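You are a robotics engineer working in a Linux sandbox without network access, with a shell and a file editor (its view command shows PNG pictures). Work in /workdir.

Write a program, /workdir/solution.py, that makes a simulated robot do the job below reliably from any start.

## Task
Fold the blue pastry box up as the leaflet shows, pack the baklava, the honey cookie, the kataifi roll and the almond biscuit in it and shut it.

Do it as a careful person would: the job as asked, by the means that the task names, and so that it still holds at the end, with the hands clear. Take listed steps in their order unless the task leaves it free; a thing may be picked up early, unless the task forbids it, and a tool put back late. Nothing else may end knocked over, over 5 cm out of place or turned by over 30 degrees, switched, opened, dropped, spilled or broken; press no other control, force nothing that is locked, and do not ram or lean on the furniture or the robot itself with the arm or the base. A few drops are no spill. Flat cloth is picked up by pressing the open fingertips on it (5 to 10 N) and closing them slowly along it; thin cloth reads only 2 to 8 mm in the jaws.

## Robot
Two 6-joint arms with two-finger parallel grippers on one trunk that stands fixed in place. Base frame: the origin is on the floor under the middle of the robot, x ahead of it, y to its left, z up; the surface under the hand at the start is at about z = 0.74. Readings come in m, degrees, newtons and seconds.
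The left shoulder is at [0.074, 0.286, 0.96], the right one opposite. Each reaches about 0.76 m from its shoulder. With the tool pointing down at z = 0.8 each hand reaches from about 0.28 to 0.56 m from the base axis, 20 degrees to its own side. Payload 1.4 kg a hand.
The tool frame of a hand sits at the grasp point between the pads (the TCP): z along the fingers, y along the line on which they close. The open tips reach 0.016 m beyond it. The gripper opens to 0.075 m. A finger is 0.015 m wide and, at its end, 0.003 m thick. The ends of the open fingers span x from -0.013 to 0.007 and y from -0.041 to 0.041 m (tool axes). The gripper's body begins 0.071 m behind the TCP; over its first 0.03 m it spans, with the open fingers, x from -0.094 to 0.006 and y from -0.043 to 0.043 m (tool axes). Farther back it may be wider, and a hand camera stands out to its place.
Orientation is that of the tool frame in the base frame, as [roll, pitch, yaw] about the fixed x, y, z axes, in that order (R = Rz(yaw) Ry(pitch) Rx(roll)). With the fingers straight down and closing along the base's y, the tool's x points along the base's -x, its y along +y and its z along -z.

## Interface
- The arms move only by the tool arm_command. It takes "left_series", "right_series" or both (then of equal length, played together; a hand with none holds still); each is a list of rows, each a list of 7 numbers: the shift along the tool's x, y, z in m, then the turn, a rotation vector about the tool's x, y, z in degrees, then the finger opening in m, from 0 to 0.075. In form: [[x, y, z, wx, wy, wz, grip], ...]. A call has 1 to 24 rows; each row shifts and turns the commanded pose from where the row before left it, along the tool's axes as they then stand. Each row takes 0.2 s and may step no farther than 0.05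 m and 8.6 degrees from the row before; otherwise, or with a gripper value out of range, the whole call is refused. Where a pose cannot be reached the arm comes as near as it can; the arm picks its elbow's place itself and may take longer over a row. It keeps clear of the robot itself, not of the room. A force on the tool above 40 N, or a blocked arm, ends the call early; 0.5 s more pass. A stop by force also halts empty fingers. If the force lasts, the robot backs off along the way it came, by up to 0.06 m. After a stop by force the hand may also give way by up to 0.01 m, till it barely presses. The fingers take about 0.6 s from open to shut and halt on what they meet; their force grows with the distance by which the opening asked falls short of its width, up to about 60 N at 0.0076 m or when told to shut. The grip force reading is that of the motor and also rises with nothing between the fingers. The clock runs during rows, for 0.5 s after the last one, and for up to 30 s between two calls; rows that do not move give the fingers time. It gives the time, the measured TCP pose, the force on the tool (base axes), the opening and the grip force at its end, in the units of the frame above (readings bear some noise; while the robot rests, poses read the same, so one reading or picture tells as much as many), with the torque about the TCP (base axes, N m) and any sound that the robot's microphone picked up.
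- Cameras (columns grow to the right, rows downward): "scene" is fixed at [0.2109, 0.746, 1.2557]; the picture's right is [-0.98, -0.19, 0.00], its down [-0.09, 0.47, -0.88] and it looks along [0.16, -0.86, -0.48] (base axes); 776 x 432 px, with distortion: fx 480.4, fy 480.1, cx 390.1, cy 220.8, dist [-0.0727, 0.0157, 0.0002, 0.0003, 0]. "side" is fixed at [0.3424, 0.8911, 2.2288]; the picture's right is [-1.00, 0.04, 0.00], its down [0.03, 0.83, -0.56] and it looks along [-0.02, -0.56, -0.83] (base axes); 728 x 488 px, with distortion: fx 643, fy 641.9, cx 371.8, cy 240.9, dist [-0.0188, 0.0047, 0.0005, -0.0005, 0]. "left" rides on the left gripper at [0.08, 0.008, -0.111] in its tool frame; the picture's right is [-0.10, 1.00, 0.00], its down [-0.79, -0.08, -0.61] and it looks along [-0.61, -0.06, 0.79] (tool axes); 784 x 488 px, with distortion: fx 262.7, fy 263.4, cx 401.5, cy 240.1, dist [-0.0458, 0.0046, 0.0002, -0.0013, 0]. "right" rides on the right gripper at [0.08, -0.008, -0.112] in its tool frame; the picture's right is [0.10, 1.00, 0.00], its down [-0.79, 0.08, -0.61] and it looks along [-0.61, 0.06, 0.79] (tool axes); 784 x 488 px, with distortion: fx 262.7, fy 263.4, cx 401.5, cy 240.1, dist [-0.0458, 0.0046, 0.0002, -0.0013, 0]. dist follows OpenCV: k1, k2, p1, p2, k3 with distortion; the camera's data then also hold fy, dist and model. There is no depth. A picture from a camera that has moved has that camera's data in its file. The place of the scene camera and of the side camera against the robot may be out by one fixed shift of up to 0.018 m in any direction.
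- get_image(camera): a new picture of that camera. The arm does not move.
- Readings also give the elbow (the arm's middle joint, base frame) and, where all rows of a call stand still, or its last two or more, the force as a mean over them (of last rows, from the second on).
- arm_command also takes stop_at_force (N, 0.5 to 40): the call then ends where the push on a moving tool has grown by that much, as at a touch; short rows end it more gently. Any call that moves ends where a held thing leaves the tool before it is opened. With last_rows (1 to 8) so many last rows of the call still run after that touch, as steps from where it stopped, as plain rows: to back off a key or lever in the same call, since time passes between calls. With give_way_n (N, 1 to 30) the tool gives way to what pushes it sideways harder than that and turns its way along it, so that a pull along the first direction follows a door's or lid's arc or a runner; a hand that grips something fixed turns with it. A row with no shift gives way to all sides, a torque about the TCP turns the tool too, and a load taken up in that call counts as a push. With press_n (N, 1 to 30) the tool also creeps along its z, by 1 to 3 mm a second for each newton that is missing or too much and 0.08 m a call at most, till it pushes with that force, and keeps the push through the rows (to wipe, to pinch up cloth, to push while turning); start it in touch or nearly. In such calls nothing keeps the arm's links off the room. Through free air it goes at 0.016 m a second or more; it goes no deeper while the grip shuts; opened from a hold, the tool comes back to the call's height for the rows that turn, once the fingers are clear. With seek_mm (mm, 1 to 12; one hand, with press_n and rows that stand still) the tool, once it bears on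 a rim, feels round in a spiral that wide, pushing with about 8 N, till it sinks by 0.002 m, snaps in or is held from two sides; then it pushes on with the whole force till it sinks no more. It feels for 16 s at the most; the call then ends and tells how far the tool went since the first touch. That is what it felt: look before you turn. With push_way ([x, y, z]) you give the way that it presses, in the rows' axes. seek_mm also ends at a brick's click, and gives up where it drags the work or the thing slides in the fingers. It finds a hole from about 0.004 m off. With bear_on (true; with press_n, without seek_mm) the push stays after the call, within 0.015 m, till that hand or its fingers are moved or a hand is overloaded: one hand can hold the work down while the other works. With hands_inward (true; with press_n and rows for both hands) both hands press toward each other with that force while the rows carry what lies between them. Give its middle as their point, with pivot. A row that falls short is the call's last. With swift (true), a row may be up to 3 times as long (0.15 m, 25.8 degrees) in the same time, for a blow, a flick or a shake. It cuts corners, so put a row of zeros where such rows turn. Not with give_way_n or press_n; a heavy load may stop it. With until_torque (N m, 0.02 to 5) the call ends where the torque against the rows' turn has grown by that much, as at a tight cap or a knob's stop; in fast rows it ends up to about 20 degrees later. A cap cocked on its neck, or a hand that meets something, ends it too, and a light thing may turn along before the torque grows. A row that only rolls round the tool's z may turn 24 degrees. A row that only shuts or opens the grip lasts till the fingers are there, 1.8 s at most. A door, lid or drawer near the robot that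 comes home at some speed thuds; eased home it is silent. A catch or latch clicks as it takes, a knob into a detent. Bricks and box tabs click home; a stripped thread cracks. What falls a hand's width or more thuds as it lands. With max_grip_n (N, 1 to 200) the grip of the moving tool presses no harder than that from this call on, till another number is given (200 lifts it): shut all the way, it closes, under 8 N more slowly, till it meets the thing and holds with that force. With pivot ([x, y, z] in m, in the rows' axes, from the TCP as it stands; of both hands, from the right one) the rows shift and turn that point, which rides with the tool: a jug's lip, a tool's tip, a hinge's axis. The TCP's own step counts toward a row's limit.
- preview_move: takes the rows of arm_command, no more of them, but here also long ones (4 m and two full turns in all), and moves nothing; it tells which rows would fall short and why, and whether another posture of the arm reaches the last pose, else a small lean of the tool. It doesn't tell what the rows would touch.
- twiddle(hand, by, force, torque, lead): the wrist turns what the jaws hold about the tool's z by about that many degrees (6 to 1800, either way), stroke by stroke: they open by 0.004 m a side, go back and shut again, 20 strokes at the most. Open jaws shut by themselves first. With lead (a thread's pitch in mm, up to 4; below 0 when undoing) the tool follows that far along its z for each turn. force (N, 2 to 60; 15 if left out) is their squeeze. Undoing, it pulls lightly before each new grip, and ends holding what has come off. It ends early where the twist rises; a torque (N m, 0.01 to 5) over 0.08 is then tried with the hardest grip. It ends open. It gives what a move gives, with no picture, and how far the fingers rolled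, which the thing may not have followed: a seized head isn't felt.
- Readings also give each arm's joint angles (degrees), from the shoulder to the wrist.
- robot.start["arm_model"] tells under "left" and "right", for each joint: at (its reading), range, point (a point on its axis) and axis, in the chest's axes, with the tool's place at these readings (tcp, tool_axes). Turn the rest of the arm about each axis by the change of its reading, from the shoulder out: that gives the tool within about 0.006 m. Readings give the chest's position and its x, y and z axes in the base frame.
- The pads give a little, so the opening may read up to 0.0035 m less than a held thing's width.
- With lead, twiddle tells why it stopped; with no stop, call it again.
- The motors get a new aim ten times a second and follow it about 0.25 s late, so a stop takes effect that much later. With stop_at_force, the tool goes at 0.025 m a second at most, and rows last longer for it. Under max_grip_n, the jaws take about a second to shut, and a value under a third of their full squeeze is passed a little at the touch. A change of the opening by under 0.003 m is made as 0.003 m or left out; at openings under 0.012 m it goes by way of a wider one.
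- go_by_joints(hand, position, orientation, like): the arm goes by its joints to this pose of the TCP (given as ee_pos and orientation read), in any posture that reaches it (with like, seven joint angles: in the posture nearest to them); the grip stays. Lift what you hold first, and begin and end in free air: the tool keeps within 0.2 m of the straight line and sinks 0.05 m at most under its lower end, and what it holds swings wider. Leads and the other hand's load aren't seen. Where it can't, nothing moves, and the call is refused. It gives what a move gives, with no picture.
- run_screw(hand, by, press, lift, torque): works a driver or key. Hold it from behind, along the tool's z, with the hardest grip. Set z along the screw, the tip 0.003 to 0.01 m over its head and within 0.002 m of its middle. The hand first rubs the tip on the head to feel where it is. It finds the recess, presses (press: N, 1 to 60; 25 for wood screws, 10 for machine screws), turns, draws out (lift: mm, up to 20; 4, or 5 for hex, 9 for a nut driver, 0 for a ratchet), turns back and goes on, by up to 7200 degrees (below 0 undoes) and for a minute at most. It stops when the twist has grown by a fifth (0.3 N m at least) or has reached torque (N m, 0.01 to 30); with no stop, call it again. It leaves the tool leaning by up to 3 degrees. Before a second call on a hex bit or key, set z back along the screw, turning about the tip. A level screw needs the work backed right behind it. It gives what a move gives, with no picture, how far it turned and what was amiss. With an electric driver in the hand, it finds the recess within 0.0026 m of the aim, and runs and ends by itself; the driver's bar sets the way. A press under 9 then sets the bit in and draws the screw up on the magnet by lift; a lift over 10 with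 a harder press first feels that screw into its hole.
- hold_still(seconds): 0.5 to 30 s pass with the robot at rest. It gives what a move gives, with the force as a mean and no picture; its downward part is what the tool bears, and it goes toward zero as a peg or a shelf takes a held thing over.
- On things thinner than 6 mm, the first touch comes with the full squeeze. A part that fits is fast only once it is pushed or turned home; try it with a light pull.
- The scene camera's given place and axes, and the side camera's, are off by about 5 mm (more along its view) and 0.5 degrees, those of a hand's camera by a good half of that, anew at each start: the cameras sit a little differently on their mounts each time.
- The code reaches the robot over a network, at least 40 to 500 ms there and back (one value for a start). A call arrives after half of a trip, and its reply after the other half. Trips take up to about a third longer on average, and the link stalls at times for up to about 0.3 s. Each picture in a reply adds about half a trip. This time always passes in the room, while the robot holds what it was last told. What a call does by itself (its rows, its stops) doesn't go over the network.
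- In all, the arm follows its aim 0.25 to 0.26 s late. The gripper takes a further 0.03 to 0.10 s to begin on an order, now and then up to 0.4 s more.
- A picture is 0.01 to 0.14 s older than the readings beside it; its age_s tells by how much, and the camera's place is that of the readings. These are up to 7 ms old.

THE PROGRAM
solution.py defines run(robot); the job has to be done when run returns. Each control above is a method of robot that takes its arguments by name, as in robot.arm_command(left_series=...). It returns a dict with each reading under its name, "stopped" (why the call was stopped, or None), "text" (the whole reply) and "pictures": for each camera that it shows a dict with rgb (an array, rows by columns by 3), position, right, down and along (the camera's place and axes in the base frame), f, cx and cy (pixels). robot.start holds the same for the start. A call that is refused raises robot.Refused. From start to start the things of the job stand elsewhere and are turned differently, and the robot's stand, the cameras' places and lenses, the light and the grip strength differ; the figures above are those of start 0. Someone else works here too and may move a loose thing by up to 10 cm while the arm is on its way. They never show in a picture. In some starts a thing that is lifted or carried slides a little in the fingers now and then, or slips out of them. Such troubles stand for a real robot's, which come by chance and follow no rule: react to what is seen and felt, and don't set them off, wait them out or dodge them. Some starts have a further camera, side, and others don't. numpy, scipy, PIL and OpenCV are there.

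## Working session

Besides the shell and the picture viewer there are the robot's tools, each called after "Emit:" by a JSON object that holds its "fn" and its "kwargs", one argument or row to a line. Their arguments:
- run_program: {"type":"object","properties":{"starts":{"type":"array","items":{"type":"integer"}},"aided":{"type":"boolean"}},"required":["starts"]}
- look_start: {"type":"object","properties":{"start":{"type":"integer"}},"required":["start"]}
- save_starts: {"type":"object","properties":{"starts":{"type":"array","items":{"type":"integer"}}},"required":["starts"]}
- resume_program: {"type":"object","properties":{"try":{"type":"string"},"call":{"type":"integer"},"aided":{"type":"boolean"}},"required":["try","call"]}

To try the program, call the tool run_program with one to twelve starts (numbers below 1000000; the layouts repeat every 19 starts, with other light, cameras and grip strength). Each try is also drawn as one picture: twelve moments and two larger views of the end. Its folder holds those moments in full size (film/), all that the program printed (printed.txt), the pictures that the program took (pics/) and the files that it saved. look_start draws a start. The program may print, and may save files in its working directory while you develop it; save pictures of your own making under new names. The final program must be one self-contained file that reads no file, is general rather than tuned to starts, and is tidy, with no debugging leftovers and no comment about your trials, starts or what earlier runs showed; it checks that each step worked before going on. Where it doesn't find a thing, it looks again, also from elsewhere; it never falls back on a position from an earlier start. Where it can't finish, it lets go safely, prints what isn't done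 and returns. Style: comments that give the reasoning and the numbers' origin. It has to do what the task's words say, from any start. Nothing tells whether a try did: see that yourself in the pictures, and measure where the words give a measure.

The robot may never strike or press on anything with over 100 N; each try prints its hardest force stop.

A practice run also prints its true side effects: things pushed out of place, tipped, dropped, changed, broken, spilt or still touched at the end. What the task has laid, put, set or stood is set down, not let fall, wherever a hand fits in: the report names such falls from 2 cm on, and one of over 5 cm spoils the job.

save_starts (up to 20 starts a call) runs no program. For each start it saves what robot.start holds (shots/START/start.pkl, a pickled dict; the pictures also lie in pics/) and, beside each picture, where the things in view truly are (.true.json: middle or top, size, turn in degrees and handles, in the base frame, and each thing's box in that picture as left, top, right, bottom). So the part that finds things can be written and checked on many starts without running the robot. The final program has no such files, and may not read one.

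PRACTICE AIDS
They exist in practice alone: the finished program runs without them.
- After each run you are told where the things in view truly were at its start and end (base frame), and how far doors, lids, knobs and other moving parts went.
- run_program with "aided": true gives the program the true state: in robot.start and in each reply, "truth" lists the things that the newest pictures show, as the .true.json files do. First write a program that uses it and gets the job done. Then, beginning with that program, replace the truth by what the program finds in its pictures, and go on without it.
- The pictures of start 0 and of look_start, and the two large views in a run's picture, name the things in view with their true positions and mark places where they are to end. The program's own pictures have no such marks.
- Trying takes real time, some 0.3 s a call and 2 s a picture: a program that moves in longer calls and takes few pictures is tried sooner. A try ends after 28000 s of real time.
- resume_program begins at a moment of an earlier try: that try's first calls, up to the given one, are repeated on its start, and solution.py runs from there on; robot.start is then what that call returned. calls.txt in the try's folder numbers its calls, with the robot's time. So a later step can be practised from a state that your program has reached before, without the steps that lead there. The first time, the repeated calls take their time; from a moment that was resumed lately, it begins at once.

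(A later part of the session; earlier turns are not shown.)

```bash
cd /workdir/src; cat p3_survey.py p4_bench.py
```

```text
# ------------------------------------------------- calibration and the table

CELL = 0.005                            # of the table's map
GRID = np.stack(np.meshgrid(np.arange(0, 0.9, CELL), np.arange(-0.7, 0.7, CELL), indexing='ij'), -1)


def on_table(view, image, height):
    """An image's values at the map's cells, and which cells the view covers."""
    points = np.dstack([GRID, np.full(GRID.shape[:2], height)])
    pixels = view.project(points)
    covered = (abs(pixels / image.shape[1::-1] - 0.5) < 0.49).all(2) & ((points - view.place) @ view.axes[:, 2] > 0.03)
    return sample(image, pixels), covered


def paint(polygons, origin, shape):
    """A map of this shape with the polygons filled in."""
    mask = np.zeros(shape, np.uint8)
    for corners in polygons:
        cells = (corners[:, :2] - origin)[:, ::-1] / CELL
        cv2.fillConvexPoly(mask, np.round(cells * 8).astype(np.int32), 1, shift=3)
    return mask


def find_blank(views, height):
    """Slides and turns the blank's outline over the blue seen on the table."""
    votes = np.zeros(GRID.shape[:2], np.float32)
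    for view in views:
        colours, covered = on_table(view, view.colours(), height)
        votes += covered * (is_card(colours) * 1.0 - is_background(colours))
    best, half = (0, None), 54
    for yaw in range(-180, 180, 5):
        shape = paint(Carton((0, 0, 0), yaw).corners(), -half * CELL, (2 * half + 1,) * 2)
        scores = cv2.matchTemplate(np.pad(np.clip(votes / 2, -1, 1), half), shape.astype(np.float32), cv2.TM_CCORR)
        cell = np.unravel_index(scores.argmax(), scores.shape)
        if scores.max() / shape.sum() > max(best[0], 0.35):
            best = scores.max() / shape.sum(), Carton([*GRID[cell], height], yaw)
    return best[1]


class Calibration:
    """Finds both arms' errors from pictures of the flat blank.

    Each picture gives its camera's pose against the blank. The errors, the
    table's height and the blank's places are then solved for together."""

    def __init__(self, arms):
        self.arms, self.height = arms, 0.74
        self.cartons, self.sights = [], []

    def add(self, carton, views, doubt):
        """Takes in views of the blank at one place; doubt is how far off (m and degrees)
        the cameras may be so far. Tells whether most of each camera's views agreed."""
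        self.cartons.append(carton)
        for share in (1, 0.4):          # what failed is tried again with the better calibration
            for view in views:
                if not any(view is sight[0] for sight in self.sights):
                    self.sight(carton, view, share * doubt[0], share * doubt[1])
            misses = self.solve()
            self.sights = [sight for sight, miss in zip(self.sights, misses) if miss < 100]
        agreed = [view.arm.side for view, seen, *_ in self.sights if seen is carton]
        return min(agreed.count(1), agreed.count(-1)) >= 0.3 * len(views)

    def sight(self, carton, view, shift, turn):
        view.locate()
        fit = Fit(carton, [view], 0.4 * shift, 0.4 * turn, dict.fromkeys(NAMES, 0.2), (shift, turn))
        for unknown, size in 2 * list(enumerate([shift, shift, np.radians(turn)])):
            fit.scan(unknown, np.linspace(-2, 2, 13) * size)
        fit.moved[:] = 0
        if fit.refine().misfit() < 0.04 and fit.matches > 70:
            # The model of the arm leaves about 0.4 mm and 0.12 degrees unexplained.
            noise = np.linalg.inv(fit.information[-6:, -6:] + np.eye(6)) + np.diag(np.repeat([4e-4, 2e-3], 3) ** 2)
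            self.sights.append((view, carton, fit.carton.axes.T @ (view.place - fit.carton.place),
                                fit.carton.axes.T @ view.axes, np.linalg.inv(np.linalg.cholesky(noise))))

    def solve(self):
        """Returns each sight's squared miss, in units of its noise."""
        count = len(ARM_SPREAD)
        prior = np.r_[ARM_SPREAD, ARM_SPREAD, 0.01, np.ones(3 * len(self.cartons))] ** -2.0
        for patience in (1e4, 300, 40, 15, 15):
            now = np.r_[self.arms[1].errors, self.arms[-1].errors, self.height - 0.74, np.zeros(3 * len(self.cartons))]
            matrix, vector, misses = np.diag(prior), -prior * now, []
            for view, carton, place, axes, whiten in self.sights:
                view.locate()
                miss = whiten @ np.r_[carton.place + carton.axes @ place - view.place,
                                      log(carton.axes @ axes @ view.axes.T)]
                slopes = np.zeros((6, len(prior)))
                first, own = count * (view.arm.side < 0), 2 * count + 1 + 3 * self.cartons.index(carton)
                slopes[:, first:first + count] = view.arm.camera_slopes(view.q, view.heading)
                slopes[:3, [own, own + 1, 2 * count]] = -np.eye(3)
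                slopes[:, own + 2] = -np.r_[np.cross(Z, carton.axes @ place), Z]
                misses.append(miss @ miss)
                slopes, weight = whiten @ slopes, 1 / (1 + misses[-1] / patience)
                matrix, vector = matrix + weight * slopes.T @ slopes, vector + weight * slopes.T @ miss
            step = np.linalg.solve(matrix, vector)
            self.arms[1].errors += step[:count]
            self.arms[-1].errors += step[count:2 * count]
            self.height += step[2 * count]
            for carton, (x, y, yaw) in zip(self.cartons, step[2 * count + 1:].reshape(-1, 3)):
                carton.place = np.r_[carton.place[:2] + [x, y], self.height]
                carton.yaw += np.degrees(yaw)
        for arm in self.arms.values():
            arm.way = Way(arm, *arm.true_pose(arm.aim, arm.heading), arm.way.gap, spot=(0, 0, 0))
        return misses


class Table:
    """How far each cell of the table is from the things that have to stay put."""

    def __init__(self, views, carton):
        bare = seen = 0
        for view in views:
            view.locate()
            colours, covered = on_table(view, view.colours(), carton.place[2])
            bare = bare + (covered & is_wood(colours))
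            seen = seen + (covered & (is_card(colours) | is_background(colours)))
        # A tall thing hides other cells in each view; only its foot is never wood.
        free = (bare > 0.3 * seen) | (cv2.dilate(paint(carton.corners(), GRID[0, 0], seen.shape), np.ones((5, 5))) > 0)
        things = ndimage.binary_closing(ndimage.binary_opening(~free, np.ones((3, 3))), np.ones((9, 9)))
        # The blank may overhang the table's near edge, but not reach the robot's trunk.
        edge = np.argmax(free[:, abs(GRID[0, :, 1]) < 0.5].mean(1) > 0.7)
        things[:edge + 6] = False
        things[GRID[..., 0] < 0.08] = True
        self.room = CELL * (ndimage.distance_transform_edt(~things) - ndimage.distance_transform_edt(things))

    def clearance(self, points):
        """The least room around these points of the carton, for each of the POSES.
        Raised points have more, as the leaflet leans back by 15 degrees."""
        least = np.zeros(POSES.shape[:3])
        for k, yaw in enumerate(POSES[0, 0, :, 2]):
            places = POSES[:, :, k, None, :2] + (points @ rot(Z, yaw - 90).T)[:, :2]
            cells = np.clip(np.round((places - GRID[0, 0]) / CELL).astype(int), 0, np.array(self.room.shape) - 1)
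            least[:, :, k] = (self.room[cells[..., 0], cells[..., 1]] + 0.25 * points[:, 2]).min(2)
        return least

    def route(self, carton, goal):
        """Poses from the carton's to the goal's cell that keep 2 cm clear where they can."""
        cost = 1 + (np.maximum(0.02 - self.clearance(carton.edges()), 0) / 0.005) ** 2
        cost += (np.maximum(abs(POSES[..., 0] - 0.39) - 0.04, 0) / 0.05) ** 2       # the hands' best reach
        total = np.full(cost.shape, np.inf)
        for _ in range(150):
            total[goal] = 0
            total = cost + ndimage.minimum_filter(total, 3, mode=('nearest', 'nearest', 'wrap'))
        total[goal] = 0
        cells = [pose_cell(carton)]
        moves = np.array(list(np.ndindex(3, 3, 3))) - 1
        while cells[-1] != goal:
            near = cells[-1] + moves
            near = np.c_[np.clip(near[:, :2], 0, np.array(cost.shape[:2]) - 1), near[:, 2] % cost.shape[2]]
            left = abs(wrap(POSES[tuple(near.T)] - POSES[goal]) / POSE_STEP).sum(1)
            cells.append(tuple(near[np.argmin(total[tuple(near.T)] + 0.01 * left)]))
        return [POSES[cell] for cell in cells[1:] or cells]


POSE_STEP = np.array([0.01, 0.01, 5])
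POSES = np.stack(np.meshgrid(np.arange(0.2, 0.6, 0.01), np.arange(-0.2, 0.205, 0.01), np.arange(-180, 180, 5),
                             indexing='ij'), -1)     # the carton's x, y and yaw


def pose_cell(carton):
    distance = abs(wrap(POSES - [*carton.place[:2], carton.yaw]) / POSE_STEP).sum(3)
    return np.unravel_index(distance.argmin(), distance.shape)


# --------------------------------------------- looking at and sliding the carton

class Hand:
    """Makes one hand's waypoints from places on the carton, mirrored for the left."""

    def __init__(self, arm, carton):
        self.arm, self.side, self.carton = arm, arm.side, carton

    def way(self, point, turn, gap=0, finger=0, force=(0, 0, 0), **more):
        axes = self.carton.axes * [self.side, 1, 1]
        return Way(self.arm, self.carton.place + axes @ point, axes @ turn * [1, self.side, 1],
                   gap, finger * self.side, axes @ force, **more)

    def here(self, shift=(0, 0, 0), force=(0, 0, 0), **changes):
        axes, way = self.carton.axes * [self.side, 1, 1], self.arm.way
        return way.but(point=way.point + axes @ shift, force=axes @ force, **changes)

    def over_table(self, x, out, height, attitude, middle=0):
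        """A waypoint in the base frame, so far out to the hand's own side."""
        mirror = np.diag([1, self.side, 1])
        return Way(self.arm, (x, middle - self.side * out, self.carton.place[2] + height),
                   mirror @ tool(*attitude) @ mirror, 0.075)

    def press(self, point, turn, force, gap=0, top=0.03):
        """Down onto a point, slowly for the last 8 mm, then bearing on it."""
        way = self.way(point, turn, gap)
        return [way.but(point=way.point + top * Z), way.but(point=way.point + 0.008 * Z),
                way.but(rows=2), way.but(force=-force * Z)]


# Poses for calibration as (x, out, height, attitude): first from high up, to see
# the whole table, then low down in the attitudes that the folds need.
HIGH_POSES = [(0.33, 0.14, 0.23, (0, 0, 0)), (0.36, 0.14, 0.19, (60, 12, 0)), (0.42, 0.2, 0.2, (25, 25, -20)),
              (0.42, 0.34, 0.19, (0, 12, 0)), (0.34, 0.22, 0.21, (-35, 0, 10))]
LOW_POSES = [(0.33, 0.135, 0.11, (45, 10, 0)), (0.38, 0.13, 0.07, (0, 5, 5)), (0.39, 0.14, 0.07, (0, 25, 25)),
             (0.42, 0.15, 0.09, (0, 40, 0)), (0.4, 0.18, 0.09, (20, 10, -10)), (0.38, 0.11, 0.08, (90, 35, 0)),
             (0.41, 0.12, 0.11, (110, 30, -35)), (0.36, 0.12, 0.12, (80, 35, 15))]

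TABLE_FRICTION = 0.5                    # of the card on the wood


class Bench:
    """Knows where the carton is and how it is folded, and slides it about."""

    def __init__(self, robot):
        self.robot, self.rig = robot, Rig(robot)
        self.move, self.wait = self.rig.move, self.rig.wait
        self.calibration = Calibration(self.rig.arms)
        self.carton, self.table, self.overview = Carton((0.39, 0, self.calibration.height), 0), None, []
        self.hands = {side: Hand(arm, self.carton) for side, arm in self.rig.arms.items()}
        self.angles = self.carton.angles

    def views(self, poses=(), middle=0):
        """Both cameras' pictures from each of these poses, or from where they are."""
        views = []
            if pose:
                self.move(*[hand.over_table(*pose, middle) for hand in self.hands.values()])
            views += [View(self.robot, arm) for arm in self.rig.arms.values()]
        return views

    def calibrate(self, poses, middle, doubt):
        """Calibrates on the flat blank; tries again if it is not found or was moved meanwhile."""
        for attempt in range(3):
            views = self.views([(x + 0.02 * attempt, *rest) for x, *rest in poses], middle)
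            blank = find_blank(views, self.calibration.height)
            if blank and self.calibration.add(blank, views, doubt):
                self.carton.place, self.carton.yaw = blank.place.copy(), blank.yaw
                return views
        raise Trouble('the flat blank was not found')

    def survey(self):
        self.overview = self.calibrate(HIGH_POSES, 0, (0.02, 4))
        self.table = Table(self.overview, self.carton)
        self.place(0.3, 0.41, 0.004, (-5, 20))
        self.calibrate(LOW_POSES, self.carton.place[1], (0.006, 1.2))

    def fit(self, views, loose, reach):
        """Fits the carton to the pictures, about so far from its last place; the loose
        creases may have any angle. Tells whether it fitted."""
        for view in views:
            view.locate()
        spreads = {**dict.fromkeys(NAMES, 3), 'floor': 0.01, **dict.fromkeys(loose, 30)}
        fit = Fit(self.carton, views, reach, 400 * reach, spreads)
        for _ in range(1 if reach < 0.005 else 3):
            for unknown in range(3):
                fit.scan(unknown, np.linspace(-2, 2, 17) * fit.spread[unknown])
            for name in loose:
                fit.scan(NAMES.index(name) + 3, np.radians(np.arange(-48, 130, 6) - fit.carton.angles[name]))
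        fit.narrow(0.004, 1.5, 6)
        if fit.refine().misfit() > 0.04 or fit.matches < 40:
            return False
        self.carton.place, self.carton.yaw = fit.carton.place, wrap(fit.carton.yaw)
        self.angles.update(fit.carton.angles, floor=0)      # each step begins by pressing it flat
        return True

    def glance(self, *loose):
        """Corrects the model from where the hands are, if they see enough of the carton."""
        return self.fit(self.views(), loose, 0.004)

    def inspect(self, *loose):
        """Looks at the carton from beside and above it, where the hands are clear of it in
        any state. If it is not where it was, it is sought up to 14 cm around."""
        x, middle = max(self.carton.place[0] - 0.04, 0.3), np.clip(self.carton.place[1], -0.1, 0.1)
        views = self.views([(x + 0.05, 0.21, 0.18, (60, 10, 0)), (x, 0.19, 0.18, (0, 5, 0))], middle)
        for reach in (0.008, 0.025, 0.07):
            self.angles['floor'] = 0
            if self.fit(views, loose, reach):
                return
            if 20 < self.angles['back'] < 60:       # the lid's weight can then tip it onto the back wall
                self.angles['floor'] = self.angles['back']
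                if self.fit(views, ('floor', *loose), reach):
                    return
        self.angles['floor'] = 0
        raise Trouble('the carton is not where or as it should be')

    def place(self, nearest, farthest, slope, yaws, around=()):
        """Slides the carton to where the hands can do the next fold: between two x at
        yaw 0 (the nearer shrinks by 2.2 mm a degree, the farther by slope), and within
        two yaws. Of those poses it takes one that is clear of other things, as are
        the points around it."""
        x, y, yaw = np.moveaxis(POSES, 3, 0)
        short = (np.maximum(nearest - 0.0022 * yaw - x, 0) + np.maximum(x - farthest + slope * yaw, 0)
                 + 0.002 * abs(yaw - np.clip(yaw, *yaws)))
        room = self.table.clearance(np.vstack([self.carton.edges(), *around]))
        score = np.minimum(room, 0.018) - 0.8 * short - 0.05 * abs(x - 0.395) - 0.0001 * abs(yaw) - 0.04 * abs(y)
        goal = np.unravel_index(score.argmax(), score.shape)
        for attempt in range(10):
            if score[pose_cell(self.carton)] > score[goal] - 0.003 - 0.001 * attempt:
                return
            self.slide(self.table.route(self.carton, goal))
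            self.inspect()
        raise Trouble('the carton cannot be slid into place')

    def tracks(self, hand, cartons):
        """For each spot and attitude, a fingertip's places on these cartons while in reach."""
        spots = [(0.065, 0.01)] + [(0.17, 0)] * int(abs(self.angles[end_panel('outer', hand.side)]) < 45)
        if self.angles['back'] < 5:
            spots = [(side * u, v) for side in (1, -1)
                     for u, v in ((0.17, 0), (0.115, -0.072), (0.11, 0.075), (0.09, 0.165), (0.04, 0.215), (0.04, -0.07))]
        tracks = []
        for u, v in spots:
            for attitude, nearest in (((90, 25, 0), 0.22), ((0, 25, 0), 0.34)):     # nearer, it would touch the trunk
                track, q = [], hand.arm.aim
                for carton in cartons:
                    way = hand.over_table(0, 0, 0, attitude).but(point=carton.place + carton.axes @ (hand.side * u, v, 0.002), gap=0)
                    q, margin = hand.arm.solve(way, q)
                    if margin < 0 or way.point[0] < nearest:
                        break
                    track.append(way)
                tracks.append(track)
        return tracks

    def slide(self, route):
        """Both hands press a fingertip on the carton and take it along the route as far
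        as they get in one stroke. One hand alone would slip before the carton turned."""
        cartons = [self.carton] + [Carton((x, y, self.carton.place[2]), yaw) for x, y, yaw in route[:13]]
        best = (2, None)
        for pair in itertools.product(*[self.tracks(self.hands[side], cartons) for side in (1, -1)]):
            apart = np.array([left.point[1] - right.point[1] for right, left in zip(*pair)])
            count = int(np.cumprod(apart > 0.18).sum())
            if count and count + apart[:count].min() > best[0]:
                best = count + apart[:count].min(), [track[:count] for track in pair]
        if not best[1]:
            raise Trouble('the hands do not reach the carton')
        push, down, along, up = 9, [], [], []
        for first, *rest in best[1]:
            down += [first.but(point=first.point + height * Z) for height in (0.1, 0.03, 0.008)]
            along += [first.but(rows=2), first.but(force=-push * Z)]
            for last, way in zip([first] + rest, rest):
                ahead = (way.point - last.point) / max(np.linalg.norm(way.point - last.point), 0.008)
                along.append(way.but(force=push * TABLE_FRICTION * ahead - push * Z, rows=2))
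            # As the push fades, the soft wrists pull the carton the last of the way.
            along += [way.but(force=-push * Z, rows=2), way.but(rows=4)]
            up += [way.but(point=way.point + height * Z) for height in (0.005, 0.1)]
        for ways in (down, along, up):
            self.move(*ways)
        self.carton.place, self.carton.yaw = cartons[len(rest)].place, cartons[len(rest)].yaw
```

```bash
cd /workdir/src; cat p5_folds.py
```

```text
# ------------------------------------------------------------------- folds
#
# A crease springs back to a little over half of the angle it was bent to, so
# each one is bent well beyond where it is to stay. Flaps are pushed with the
# small force that their crease takes (about 0.45 N m per m of crease): the
# wrists give 6 mm for every newton that is not allowed for.

class Panel:
    """A panel of the carton's right half, in the carton's frame, with the creases
    from the floor out to it at these angles."""

    def __init__(self, name, *angles):
        carton, link = Carton((0, 0, 0), 90), name
        for angle in angles[::-1]:
            carton.angles[link], link = angle, PANELS[link][0]
        (shift, turn), (_, hinge, axis, _) = carton.frames()[NAMES.index(name)], PANELS[name]
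        self.origin = shift + turn @ [*hinge, 0]
        self.along, self.out, self.inward = turn @ abs(axis), turn @ np.cross(Z, axis), turn @ Z

    def at(self, along, out, inward=0):
        """The point so far along the crease, out from it and off the panel's middle."""
        return self.origin + along * self.along + out * self.out + inward * self.inward


def pinch(hand, panel, along, out, slant, gap=0.0006, finger=0, rows=1):
    """The fingers on both faces of a panel, coming over its free edge at a slant."""
    c, s = cos_sin(slant)
    y, z = panel.inward, -c * panel.out - s * panel.along
    return hand.way(panel.at(along, out, finger * HALF_CARD), np.array([np.cross(y, z), y, z]).T,
                    gap, finger, spot=PAD, rows=rows)


def close_on(way):
    """Brings the open fingers to a pinch and shuts them gently."""
    return [way.but(gap=0.04, rows=2), way.but(gap=0.012, rows=3), way.but(rows=2)]


def end_flap(outer, curl):
    """The inner wall, with the outer one at this angle and both top creases bent by curl in all."""
    return Panel('right inner', outer, curl / 2, curl / 2)


class Folder(Bench):
    """The folds, in the leaflet's order. Each begins and ends with both hands free."""

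    def __init__(self, robot):
        super().__init__(robot)
        self.right, self.left = self.hands[1], self.hands[-1]
        self.locked = set()

    def let_go(self):
        """Eases off, opens a little and rises straight out of the carton."""
        for height in (0, 0.13):
            self.move(*[hand.here(max(self.carton.place[2] + height - hand.arm.way.point[2], 0) * Z,
                                  gap=max(hand.arm.way.gap, 0.02), rows=3) for hand in self.hands.values()],
                      max_grip_n=200)
        self.rig.regain()

    def hold_floor(self, hand, u):
        return [hand.way((0.1, 0, 0.1), lean(90, 35))] + hand.press((u, 0, 0.002), lean(90, 35), 14, top=0.07)

    def lift_edge(self, hand, flap, along, length, pitch, rises):
        """Sets the outer fingertip on the table beside a flat flap and pushes it into the
        cut edge; the edge then follows the fingertip up by friction."""
        def tip(angle, out, push, down=0, height=0, attitude=(pitch, 5), rows=1):
            return hand.way(flap(angle).at(along, out) + (height - HALF_CARD) * Z, lean(0, *attitude), 0.04, -1,
                            -push * flap(angle).out - down * Z, rows=rows)

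        self.move(tip(0, length + 0.003, 0, height=0.09), tip(0, length + 0.003, 0, height=0.03))
        self.glance()
        beside, edge = length + 0.003, length - 0.002
        self.move(tip(0, beside, 0, height=0.007), tip(0, beside, 0, rows=2), tip(0, beside, 0, 4))
        return [tip(0, edge, 6, 3, rows=4), tip(0, edge, 5, 1.5), tip(0, edge, 5)] + [
            tip(angle, edge, push, attitude=attitude) for angle, push, attitude in rises]

    def raise_back(self):
        """The back wall has no free edge but its ears', so it is turned up by its right
        ear, in strokes of the 52 degrees that the wrist allows."""
        self.place(0.3, 0.41, 0.004, (-5, 20))
        right = self.right

        def ear(angle, back=0):
            return Panel('right back ear', back, angle)

        def under(angle, out, roll=30, push=0):
            return right.way(ear(angle).at(0.078, out), lean(0, 5, roll), 0.04, -1, -push * ear(angle).out)

        def grip(back, start, angle=60, out=0.026):
            return pinch(right, ear(angle, back), 0.0815, out, start + 6, finger=-1)

        self.move(*self.hold_floor(self.left, 0.02))
        if self.angles['back'] < 12:
            rises = [(angle, 5 if angle < 38 else 1, (5, 5)) for angle in (6, 16, 26, 34, 38)]
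            self.move(*self.lift_edge(right, ear, 0.078, 0.049, 5, rises), under(36, 0.057, 8), under(20, 0.062, 20),
                      under(3, 0.059), under(2, 0.051), under(3, 0.044),
                      *[under(angle, 0.04, push=1) for angle in steps(-2, 58, 11)])
        else:
            self.move(*[grip(self.angles['back'], self.angles['back'], 25, out).but(gap=0.04) for out in (0.09, 0.026)])
        for _ in range(3):
            start = max(self.angles['back'], 0)
            peak = min(start + 52, 88)
            self.move(*close_on(grip(start, start)))
            self.move(*[grip(back, start) for back in steps(start, peak, 8)])
            self.wait(2)
            self.move(*[grip(back, start) for back in steps(peak, peak / 2, 8)],
                      grip(peak / 2, start, 45).but(gap=0.04, rows=3))
            self.angles.update({'back': peak / 2, 'right back ear': 30})
            self.glance('back')
            if peak == 88 or self.angles['back'] < 12:
                break
        self.move(grip(self.angles['back'], start, 45, 0.075).but(gap=0.03))

    def raise_front(self):
        """Pushing the back wall down tips the floor's front up, and a finger goes under the
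        front wall. It then bends it right over, to 153 degrees. The two fingertips work
        as near each other as the hands allow, or the carton would turn between them."""
        self.place(0.39, 0.44, 0.002, (-3, 35))
        right, left, back = self.right, self.left, self.angles['back']

        def on_back(angle, off=0.001):
            return left.way(Panel('back', angle).at(0.04, 0.04, off), lean(90, 38, -8))

        def before(v, z=0.009, push=0, rows=1):     # pushed along the table, the tip would jam
            return right.way((0.045, v, z), face(90, -45, 35), 0.075, 1, (0, push, push), rows=rows)

        def behind(angle, share=1):
            out = np.interp(angle, [0, 45, 100], [0.025, 0.032, 0.036])
            moment = 0.02 + 0.075 * np.radians(max(angle, 24 + 0.47 * angle))
            force = share * moment / max(out, np.interp(angle, [35, 50], [0.048, 0.03]))
            return right.way(Panel('front', angle).at(0.045, out, -0.001),
                             face(90, np.interp(angle, [50, 100, 170], [-45, -25, -18]), np.interp(angle, [50, 100], [35, 40])),
                             np.interp(angle, [30, 100], [0.075, 0.028]), 1, force * Panel('front', max(angle, 45)).inward)

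        floor = left.way((0.03, 0.018, 0.002), lean(90, 39, 18), rows=4)
        approach = [right.way((0.15, -0.02, 0.11), lean(45, 25, 10), 0.05),
                    right.way((0.1, -0.1, 0.08), lean(90, 25, -20), 0.075, 1), before(-0.112, 0.03), before(-0.112)]
        if self.angles['front'] < 20:
            self.move(left.way((0.1, 0, 0.1), lean(90, 35)), on_back(back, 0.025), on_back(back, 0.006), *approach)
            self.move(*[on_back(angle) for angle in steps(back, back - 16, 4)])
            self.move(before(-0.078, rows=4))
            self.move(*[on_back(angle) for angle in steps(back - 16, back + 4, 7)], on_back(back, 0.012),
                      floor.but(point=floor.point + 0.03 * Z, rows=1), floor)
        else:
            self.move(*[floor.but(point=floor.point + height * Z, rows=1) for height in (0.1, 0.04)], floor)
            self.move(*approach)
        self.move(floor.but(force=-17 * Z), before(-0.078, 0.006, 0.8, 5))
        self.angles['front'] = max(self.angles['front'], 26)
        self.glance()
        self.move(*[behind(angle) for angle in steps(12, 120, 9)])
        self.angles['front'] = 117
        self.glance('front')
        self.move(*[behind(angle) for angle in steps(120, 156, 8)])
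        self.wait(6)                    # a crease that is held takes more of a set
        self.move(*[behind(angle, max(angle - 100, 0) / 56) for angle in steps(156, 65, 14)])
        self.move(right.here((0, -0.01, 0.03)), right.way((0.11, -0.09, 0.08), lean(90, 28), 0.02, -1))
        self.angles['front'] = 88

    def fold_ears(self, side):
        """A fingertip sweeps each ear of this end in, to 173 degrees; it stays at about 95."""
        self.place(0.372, 0.41, 0, (-3, 3))
        hand = self.hands[side]
        front, back = end_panel('front ear', side), end_panel('back ear', side)

        def at_front(angle, share=1, rise=0):
            ear, knots = Panel('right front ear', min(self.angles['front'], 90), angle), [-55, 0, 30, 60, 90, 120, 150, 175]
            point = ear.at(-0.0627, 0.037, -np.interp(angle, [0, 90, 180], [0.005, 0.004, 0.005]))
            attitude = [np.interp(angle, knots, values) for values in (
                (45, 15, 0, -10, 0, 15, 25, 30), (28, 31, 33, 28, 15, 2, -5, -10), (5, 25, 28, 30, 30, 30, 30, 30))]
            return hand.way(point + [np.interp(angle, [-55, 0], [0.018, 0]), 0, rise], lean(*attitude),
                            force=share * (0.2 + max(angle, 0) / 100) * ear.inward)

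        def at_back(angle, share=1, out=0.037, rise=0, rows=1):
            ear = Panel('right back ear', self.angles['back'], angle)
            point = ear.at(np.interp(angle, [0, 60], [0.0805, 0.0655]), out,
                           -np.interp(angle, [0, 60, 100], [0.009, 0.004, 0.002])) + rise * Z
            return hand.way(np.maximum(point, (-1, -1, 0.003)), lean(0, 20, np.interp(angle, [60, 120], [30, 15])), 0.04, -1,
                            share * (0.2 + angle / 100) * ear.inward, rows=rows)

        def sweep(touch, start, rise):
            self.move(*[touch(angle) for angle in steps(start, 173, 12)])
            self.wait(4)
            self.move(*[touch(angle, max(angle - 100, 0) / 75) for angle in steps(173, 72, 15)], touch(72, 0, rise=rise))

        self.move(*self.hold_floor(self.hands[-side], 0.04))
        if self.angles['front'] < 70:
            self.stand_front(hand)
        if self.angles[front] < 60:
            self.move(at_front(-55, 0, 0.06), at_front(-55, 0))
            self.glance()
            sweep(at_front, -55, 0.065)
            self.angles[front] = 95
        if self.angles[back] < 60:
            start = self.angles[back] - 5
            self.move(at_back(start, 0, 0.062, 0.05))
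            self.glance('back')
            self.move(at_back(start, 0, 0.062, 0.008), at_back(start, 0, 0.06, rows=2), at_back(start, 0, 0.04, rows=3))
            sweep(at_back, start, 0.05)
            self.angles[back] = 95
        self.stand_front(hand)

    def stand_front(self, hand):
        """Folding the ears leans the front wall out; a push stands it up again."""
        def behind(angle, rise=0, push=0, rows=1):
            return hand.way(Panel('front', angle).at(0.06, 0.04, -0.004) + rise * Z, lean(90, 30, -20),
                            force=push * V, rows=rows)

        start = np.clip(self.angles['front'] - 20, 15, 55)
        self.move(behind(start, 0.06), *[behind(angle) for angle in (start, *steps(start, 88, 9))], behind(97, push=0.5, rows=2))
        self.wait(1)
        self.move(behind(70, rows=2), behind(70, 0.05))
        self.angles['front'] = 84

    def clamp_back(self):
        """The back wall would spring back to 45 degrees. The right hand turns it upright by
        its ear, and the left keeps it so by pinching the left ear while it holds the floor."""
        right, left = self.right, self.left

        def turn_up(start, peak, above):
            def grip(back):
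                return pinch(right, Panel('right back ear', back, 90), 0.0815, 0.022, start)

            self.move(grip(start).but(point=grip(start).point + above * Z, gap=0.04), *close_on(grip(start)))
            self.move(*[grip(back) for back in steps(start, peak, 7)])
            return grip

        self.move(left.way((0.12, -0.03, 0.11), lean(45, 30), 0.04), left.way((0.0983, 0, 0.09), lean(0, 38), 0.045),
                  *left.press((0.0983, 0.011, 0.002), lean(0, 40), 12, 0.045, 0.075),
                  right.way((0.11, 0.04, 0.11), lean(0, 5), 0.04))
        self.glance('back')
        if self.angles['back'] < 40:
            grip = turn_up(self.angles['back'], 78, 0.04)
            self.move(*[grip(back) for back in steps(78, 41, 8)], grip(41).but(gap=0.03, rows=3))
            turn_up(41, 91, 0)
        else:
            turn_up(self.angles['back'], 91, 0.04)
        self.move(left.here(force=-3 * Z, gap=0.012, rows=4), left.here(force=-3 * Z, gap=0.0006, rows=2),
                  left.here(force=-12 * Z, gap=0.0006, rows=2))
        self.move(right.here(gap=0.03, rows=2), right.here((0, -0.03, 0.05), gap=0.03),
                  right.way((0.15, -0.01, 0.09), lean(0, 25, 5), 0.04, -1))
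        self.angles['back'] = 88

    def curl_end(self, hand):
        """Lifts the end flap, slips a finger under it and pushes it up, so that it stays
        high enough for both fingers to get behind it."""
        def under(u, z, push, rows=1):
            return hand.way((u, -0.012, z), lean(0, 18, 30), 0.04, -1, -push * U, rows=rows)

        def behind(outer, curl, out=0.036, off=0.003, push=1):
            flap = end_flap(outer, curl)
            return hand.way(flap.at(-0.012, out, -off), lean(0, np.interp(outer + curl, [0, 80], [20, 30]), 30), 0.04, -1,
                            push * flap.inward)

        rises = [(5, 5, (8, 5)), (13, 5, (9, 9)), (21, 5, (11, 15)), (27, 5, (13, 21))]
        self.move(*self.lift_edge(hand, lambda angle: Panel('right inner', 0, 0, angle), -0.012, 0.0485, 8, rises))
        self.move(under(0.196, 0.02, 3), under(0.19, 0.012, 2.5, 3))
        self.move(behind(5, 28, off=0.01), behind(14, 30, off=0.006), behind(24, 32), behind(35, 34))
        self.move(*[behind(outer, 36) for outer in steps(35, 90, 11)], behind(90, 48, 0.033), behind(90, 62, 0.03))
        self.wait(1)
        self.move(behind(80, 40, push=0), behind(60, 30, push=0), behind(40, 22, push=0))

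    def roll_end(self, hand):
        """One finger keeps the outer wall upright while the other rolls the inner wall
        over the ears; both then squeeze it home, where its two tabs click in."""
        def rolling(outer, curl, out, roll, push, gap=None, off=0.003, rows=1):
            flap, wall = end_flap(outer, curl), Panel('right outer', outer)
            point, turn = flap.at(-0.006, out, -off), face(0, roll, 33)
            gap = gap or (0.0012 + (point - wall.origin) @ wall.inward) / (turn[:, 1] @ wall.inward)
            return hand.way(point, turn, gap, 1, push * np.minimum(flap.inward, (0, 0, 1)), rows=rows)

        def astride(gap, z=0.011, push=0, rows=1):
            return hand.way((0.0981, -0.006, z), lean(0, 33), gap, force=-push * Z, rows=rows)

        self.move(rolling(46, 18, 0.034, 38, 0, 0.01, 0.017))
        self.move(rolling(52, 20, 0.032, 38, 0, 0.02), rolling(70, 28, 0.031, 38, 0.5, 0.04, rows=2),
                  rolling(88, 38, 0.03, 38, 0.5, 0.055, rows=2), rolling(90, 60, 0.03, 36, 1, 0.058, rows=2),
                  rolling(90, 80, 0.031, 34, 1.5, 0.052, rows=2))
        self.move(rolling(90, 98, 0.034, 27, 2), rolling(90, 115, 0.037, 15, 2), rolling(90, 135, 0.04, 3, 2),
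                  rolling(90, 152, 0.042, 0, 0.5, off=0.002, rows=2), rolling(90, 162, 0.042, 0, 0, off=0.002))
        self.move(astride(0.008), astride(0), astride(0, rows=2))
        self.move(astride(0, rows=2), astride(0, 0.008, 6, 3), astride(0, 0.002, 10, 4), max_grip_n=6)
        self.move(hand.here(gap=0.02, rows=3), max_grip_n=200)

    def close_end(self, side):
        hand, names = self.hands[side], [end_panel(name, side) for name in ('outer', 'top', 'inner')]
        if side > 0:
            self.place(0.36, 0.41, 0, (-4, 4), [(u, v, 0) for u in (-0.215, 0.215) for v in (-0.04, 0.02)])
            self.clamp_back()
        else:                           # astride the right end, the inner finger on the floor
            self.move(*[way.but(finger=1) for way in self.right.press((0.048, -0.006, 0.002), face(0, -3, 33), 16, 0.065, 0.09)])
        for _ in range(3):
            if self.angles[names[0]] < 25:
                self.curl_end(hand)
                self.angles.update(zip(names, (48, 10, 10)))
            self.move(hand.way((0.178, -0.006, 0.088), face(0, 30, 33), 0.04, -1),
                      hand.way((0.165, -0.006, 0.105), face(0, 30, 33), 0.02, 1),
                      hand.way((0.185, -0.006, 0.1), face(0, 35, 33), 0.01, 1))
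            self.glance(names[0], names[2])
            if self.angles[names[0]] > 25:
                clicks = self.rig.clicks
                self.roll_end(hand)
                if self.rig.clicks >= clicks + 2:
                    self.locked.add(side)
                    self.angles.update(dict.fromkeys(names, 90))
                return

    def hold_front(self, hand):
        """Astride the front wall, clear of the lid's wings."""
        return [hand.way((0.12, -0.055, 0.11), lean(90, 40), 0.03),
                *hand.press((0.047, -0.0535, 0.002), lean(90, 35), 14, 0.03, 0.075)]

    def fold_wing(self, side):
        """Turns the wing by a pinch as far as the wrist goes, then squeezes it flat to the lid."""
        hand = self.hands[side]

        def grip(angle, gap=0.0006, along=0.1654, out=0.027, rows=1):
            return pinch(hand, Panel('right wing', back, lid, angle), along, out, 42, gap, rows=rows)

        def squeeze(u, front, behind, push=0, rows=1):
            return hand.way(Panel('lid', back, lid).at(0.0925 + u, 0.055, front), face(90, 90 - back - lid, 50),
                            front + behind, 1, -push * U, spot=(-0.002, 0, 0.015), rows=rows)

        self.move(*self.hold_front(self.hands[-side]), hand.way((0.16, 0, 0.12), lean(30, 35), 0.04))
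        self.glance('lid')
        back, lid, start = self.angles['back'], self.angles['lid'], self.angles[end_panel('wing', side)]
        if start < 45:
            self.move(grip(start, 0.04, 0.1834, 0.075), *close_on(grip(start)))
            self.move(*[grip(angle) for angle in steps(start, 106, 8)])
            self.wait(1)
            self.move(*[grip(angle) for angle in steps(106, 65, 8)], grip(65, 0.03, rows=3), grip(65, 0.03, 0.1734, 0.065))
        self.move(squeeze(0.06, 0.035, 0.015), squeeze(0.035, 0.025, 0.018), squeeze(0.012, 0.025, 0.016),
                  squeeze(0, 0.025, 0.012, 1), squeeze(-0.013, 0.025, 0.007, 1), squeeze(-0.022, 0.022, 0.003, 0.5),
                  squeeze(-0.027, 0.012, 0.002, rows=2), squeeze(-0.028, 0.004, 0.001, rows=2))
        self.wait(2)
        self.move(squeeze(-0.024, 0.022, 0.006, rows=2), squeeze(-0.01, 0.028, 0.012), squeeze(0.03, 0.028, 0.016))
        self.angles[end_panel('wing', side)] = 98

    def fold_tuck(self):
        """Bends the tuck flap to 115 degrees. Half of that turn comes from leaning the lid
        back, which also leaves the box open for packing."""
        def grip(lid, tuck, gap=0.0006, out=0.024, rows=1):
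            return pinch(self.right, Panel('tuck', self.angles['back'], lid, tuck), 0.03, out, 22, gap, rows=rows)

        self.move(*self.hold_front(self.left), self.right.way((0.14, 0.02, 0.21), lean(90, 35, -5), 0.05))
        self.glance('lid')
        start = np.array([self.angles['lid'], max(self.angles['tuck'], 10)])
        self.move(grip(*start, 0.05, 0.07), *close_on(grip(*start)))
        self.move(*[grip(*start + t * ((-65, 115) - start)) for t in steps(0, 1, 0.1)])
        self.wait(2)
        self.move(*[grip(-65 + 28 * t, 115 - 50 * t) for t in steps(0, 1, 0.2)], grip(-37, 65, 0.04, rows=3),
                  grip(-37, 65, 0.04, 0.07))
        self.move(self.right.way((0.17, 0.03, 0.22), lean(60, 25), 0.04))
        self.angles.update(lid=-29, tuck=61)

    def folds(self):
        """Each fold's name, action, the creases it may move, and the sign that it is done."""
        def bent(least, *names):
            return lambda: min(self.angles[name] for name in names) > least

        folds = [('raise the back wall', self.raise_back, ['back', 'right back ear'], bent(30, 'back')),
                 ('raise the front wall', self.raise_front, ['back', 'front'], bent(75, 'front'))]
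        for side in (1, -1):
            ears = [end_panel('front ear', side), end_panel('back ear', side)]
            folds.append(('fold in the ' + end_panel('ears', side), partial(self.fold_ears, side),
                          ['back', 'front'] + ears, bent(62, 'front', *ears)))
        for side in (1, -1):
            folds.append(('lock the ' + end_panel('end', side), partial(self.close_end, side),
                          ['back', 'lid', end_panel('outer', side), end_panel('inner', side)],
                          lambda side=side: side in self.locked))
        for side in (-1, 1):
            wing = end_panel('wing', side)
            folds.append(('fold the ' + wing, partial(self.fold_wing, side), ['lid', wing], bent(85, wing)))
        return folds + [('fold the tuck flap', self.fold_tuck, ['lid', 'tuck'], bent(50, 'tuck'))]

    def attempt(self, action, loose, done):
        """Does a step, looks at what came of it, and repeats it up to three times."""
        for _ in range(4):
            try:
                action()
            except Trouble as trouble:
                print('Trouble:', trouble)
            self.let_go()
            self.inspect(*loose)
            if done():
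                return
        raise Trouble('it did not take in four tries')
```

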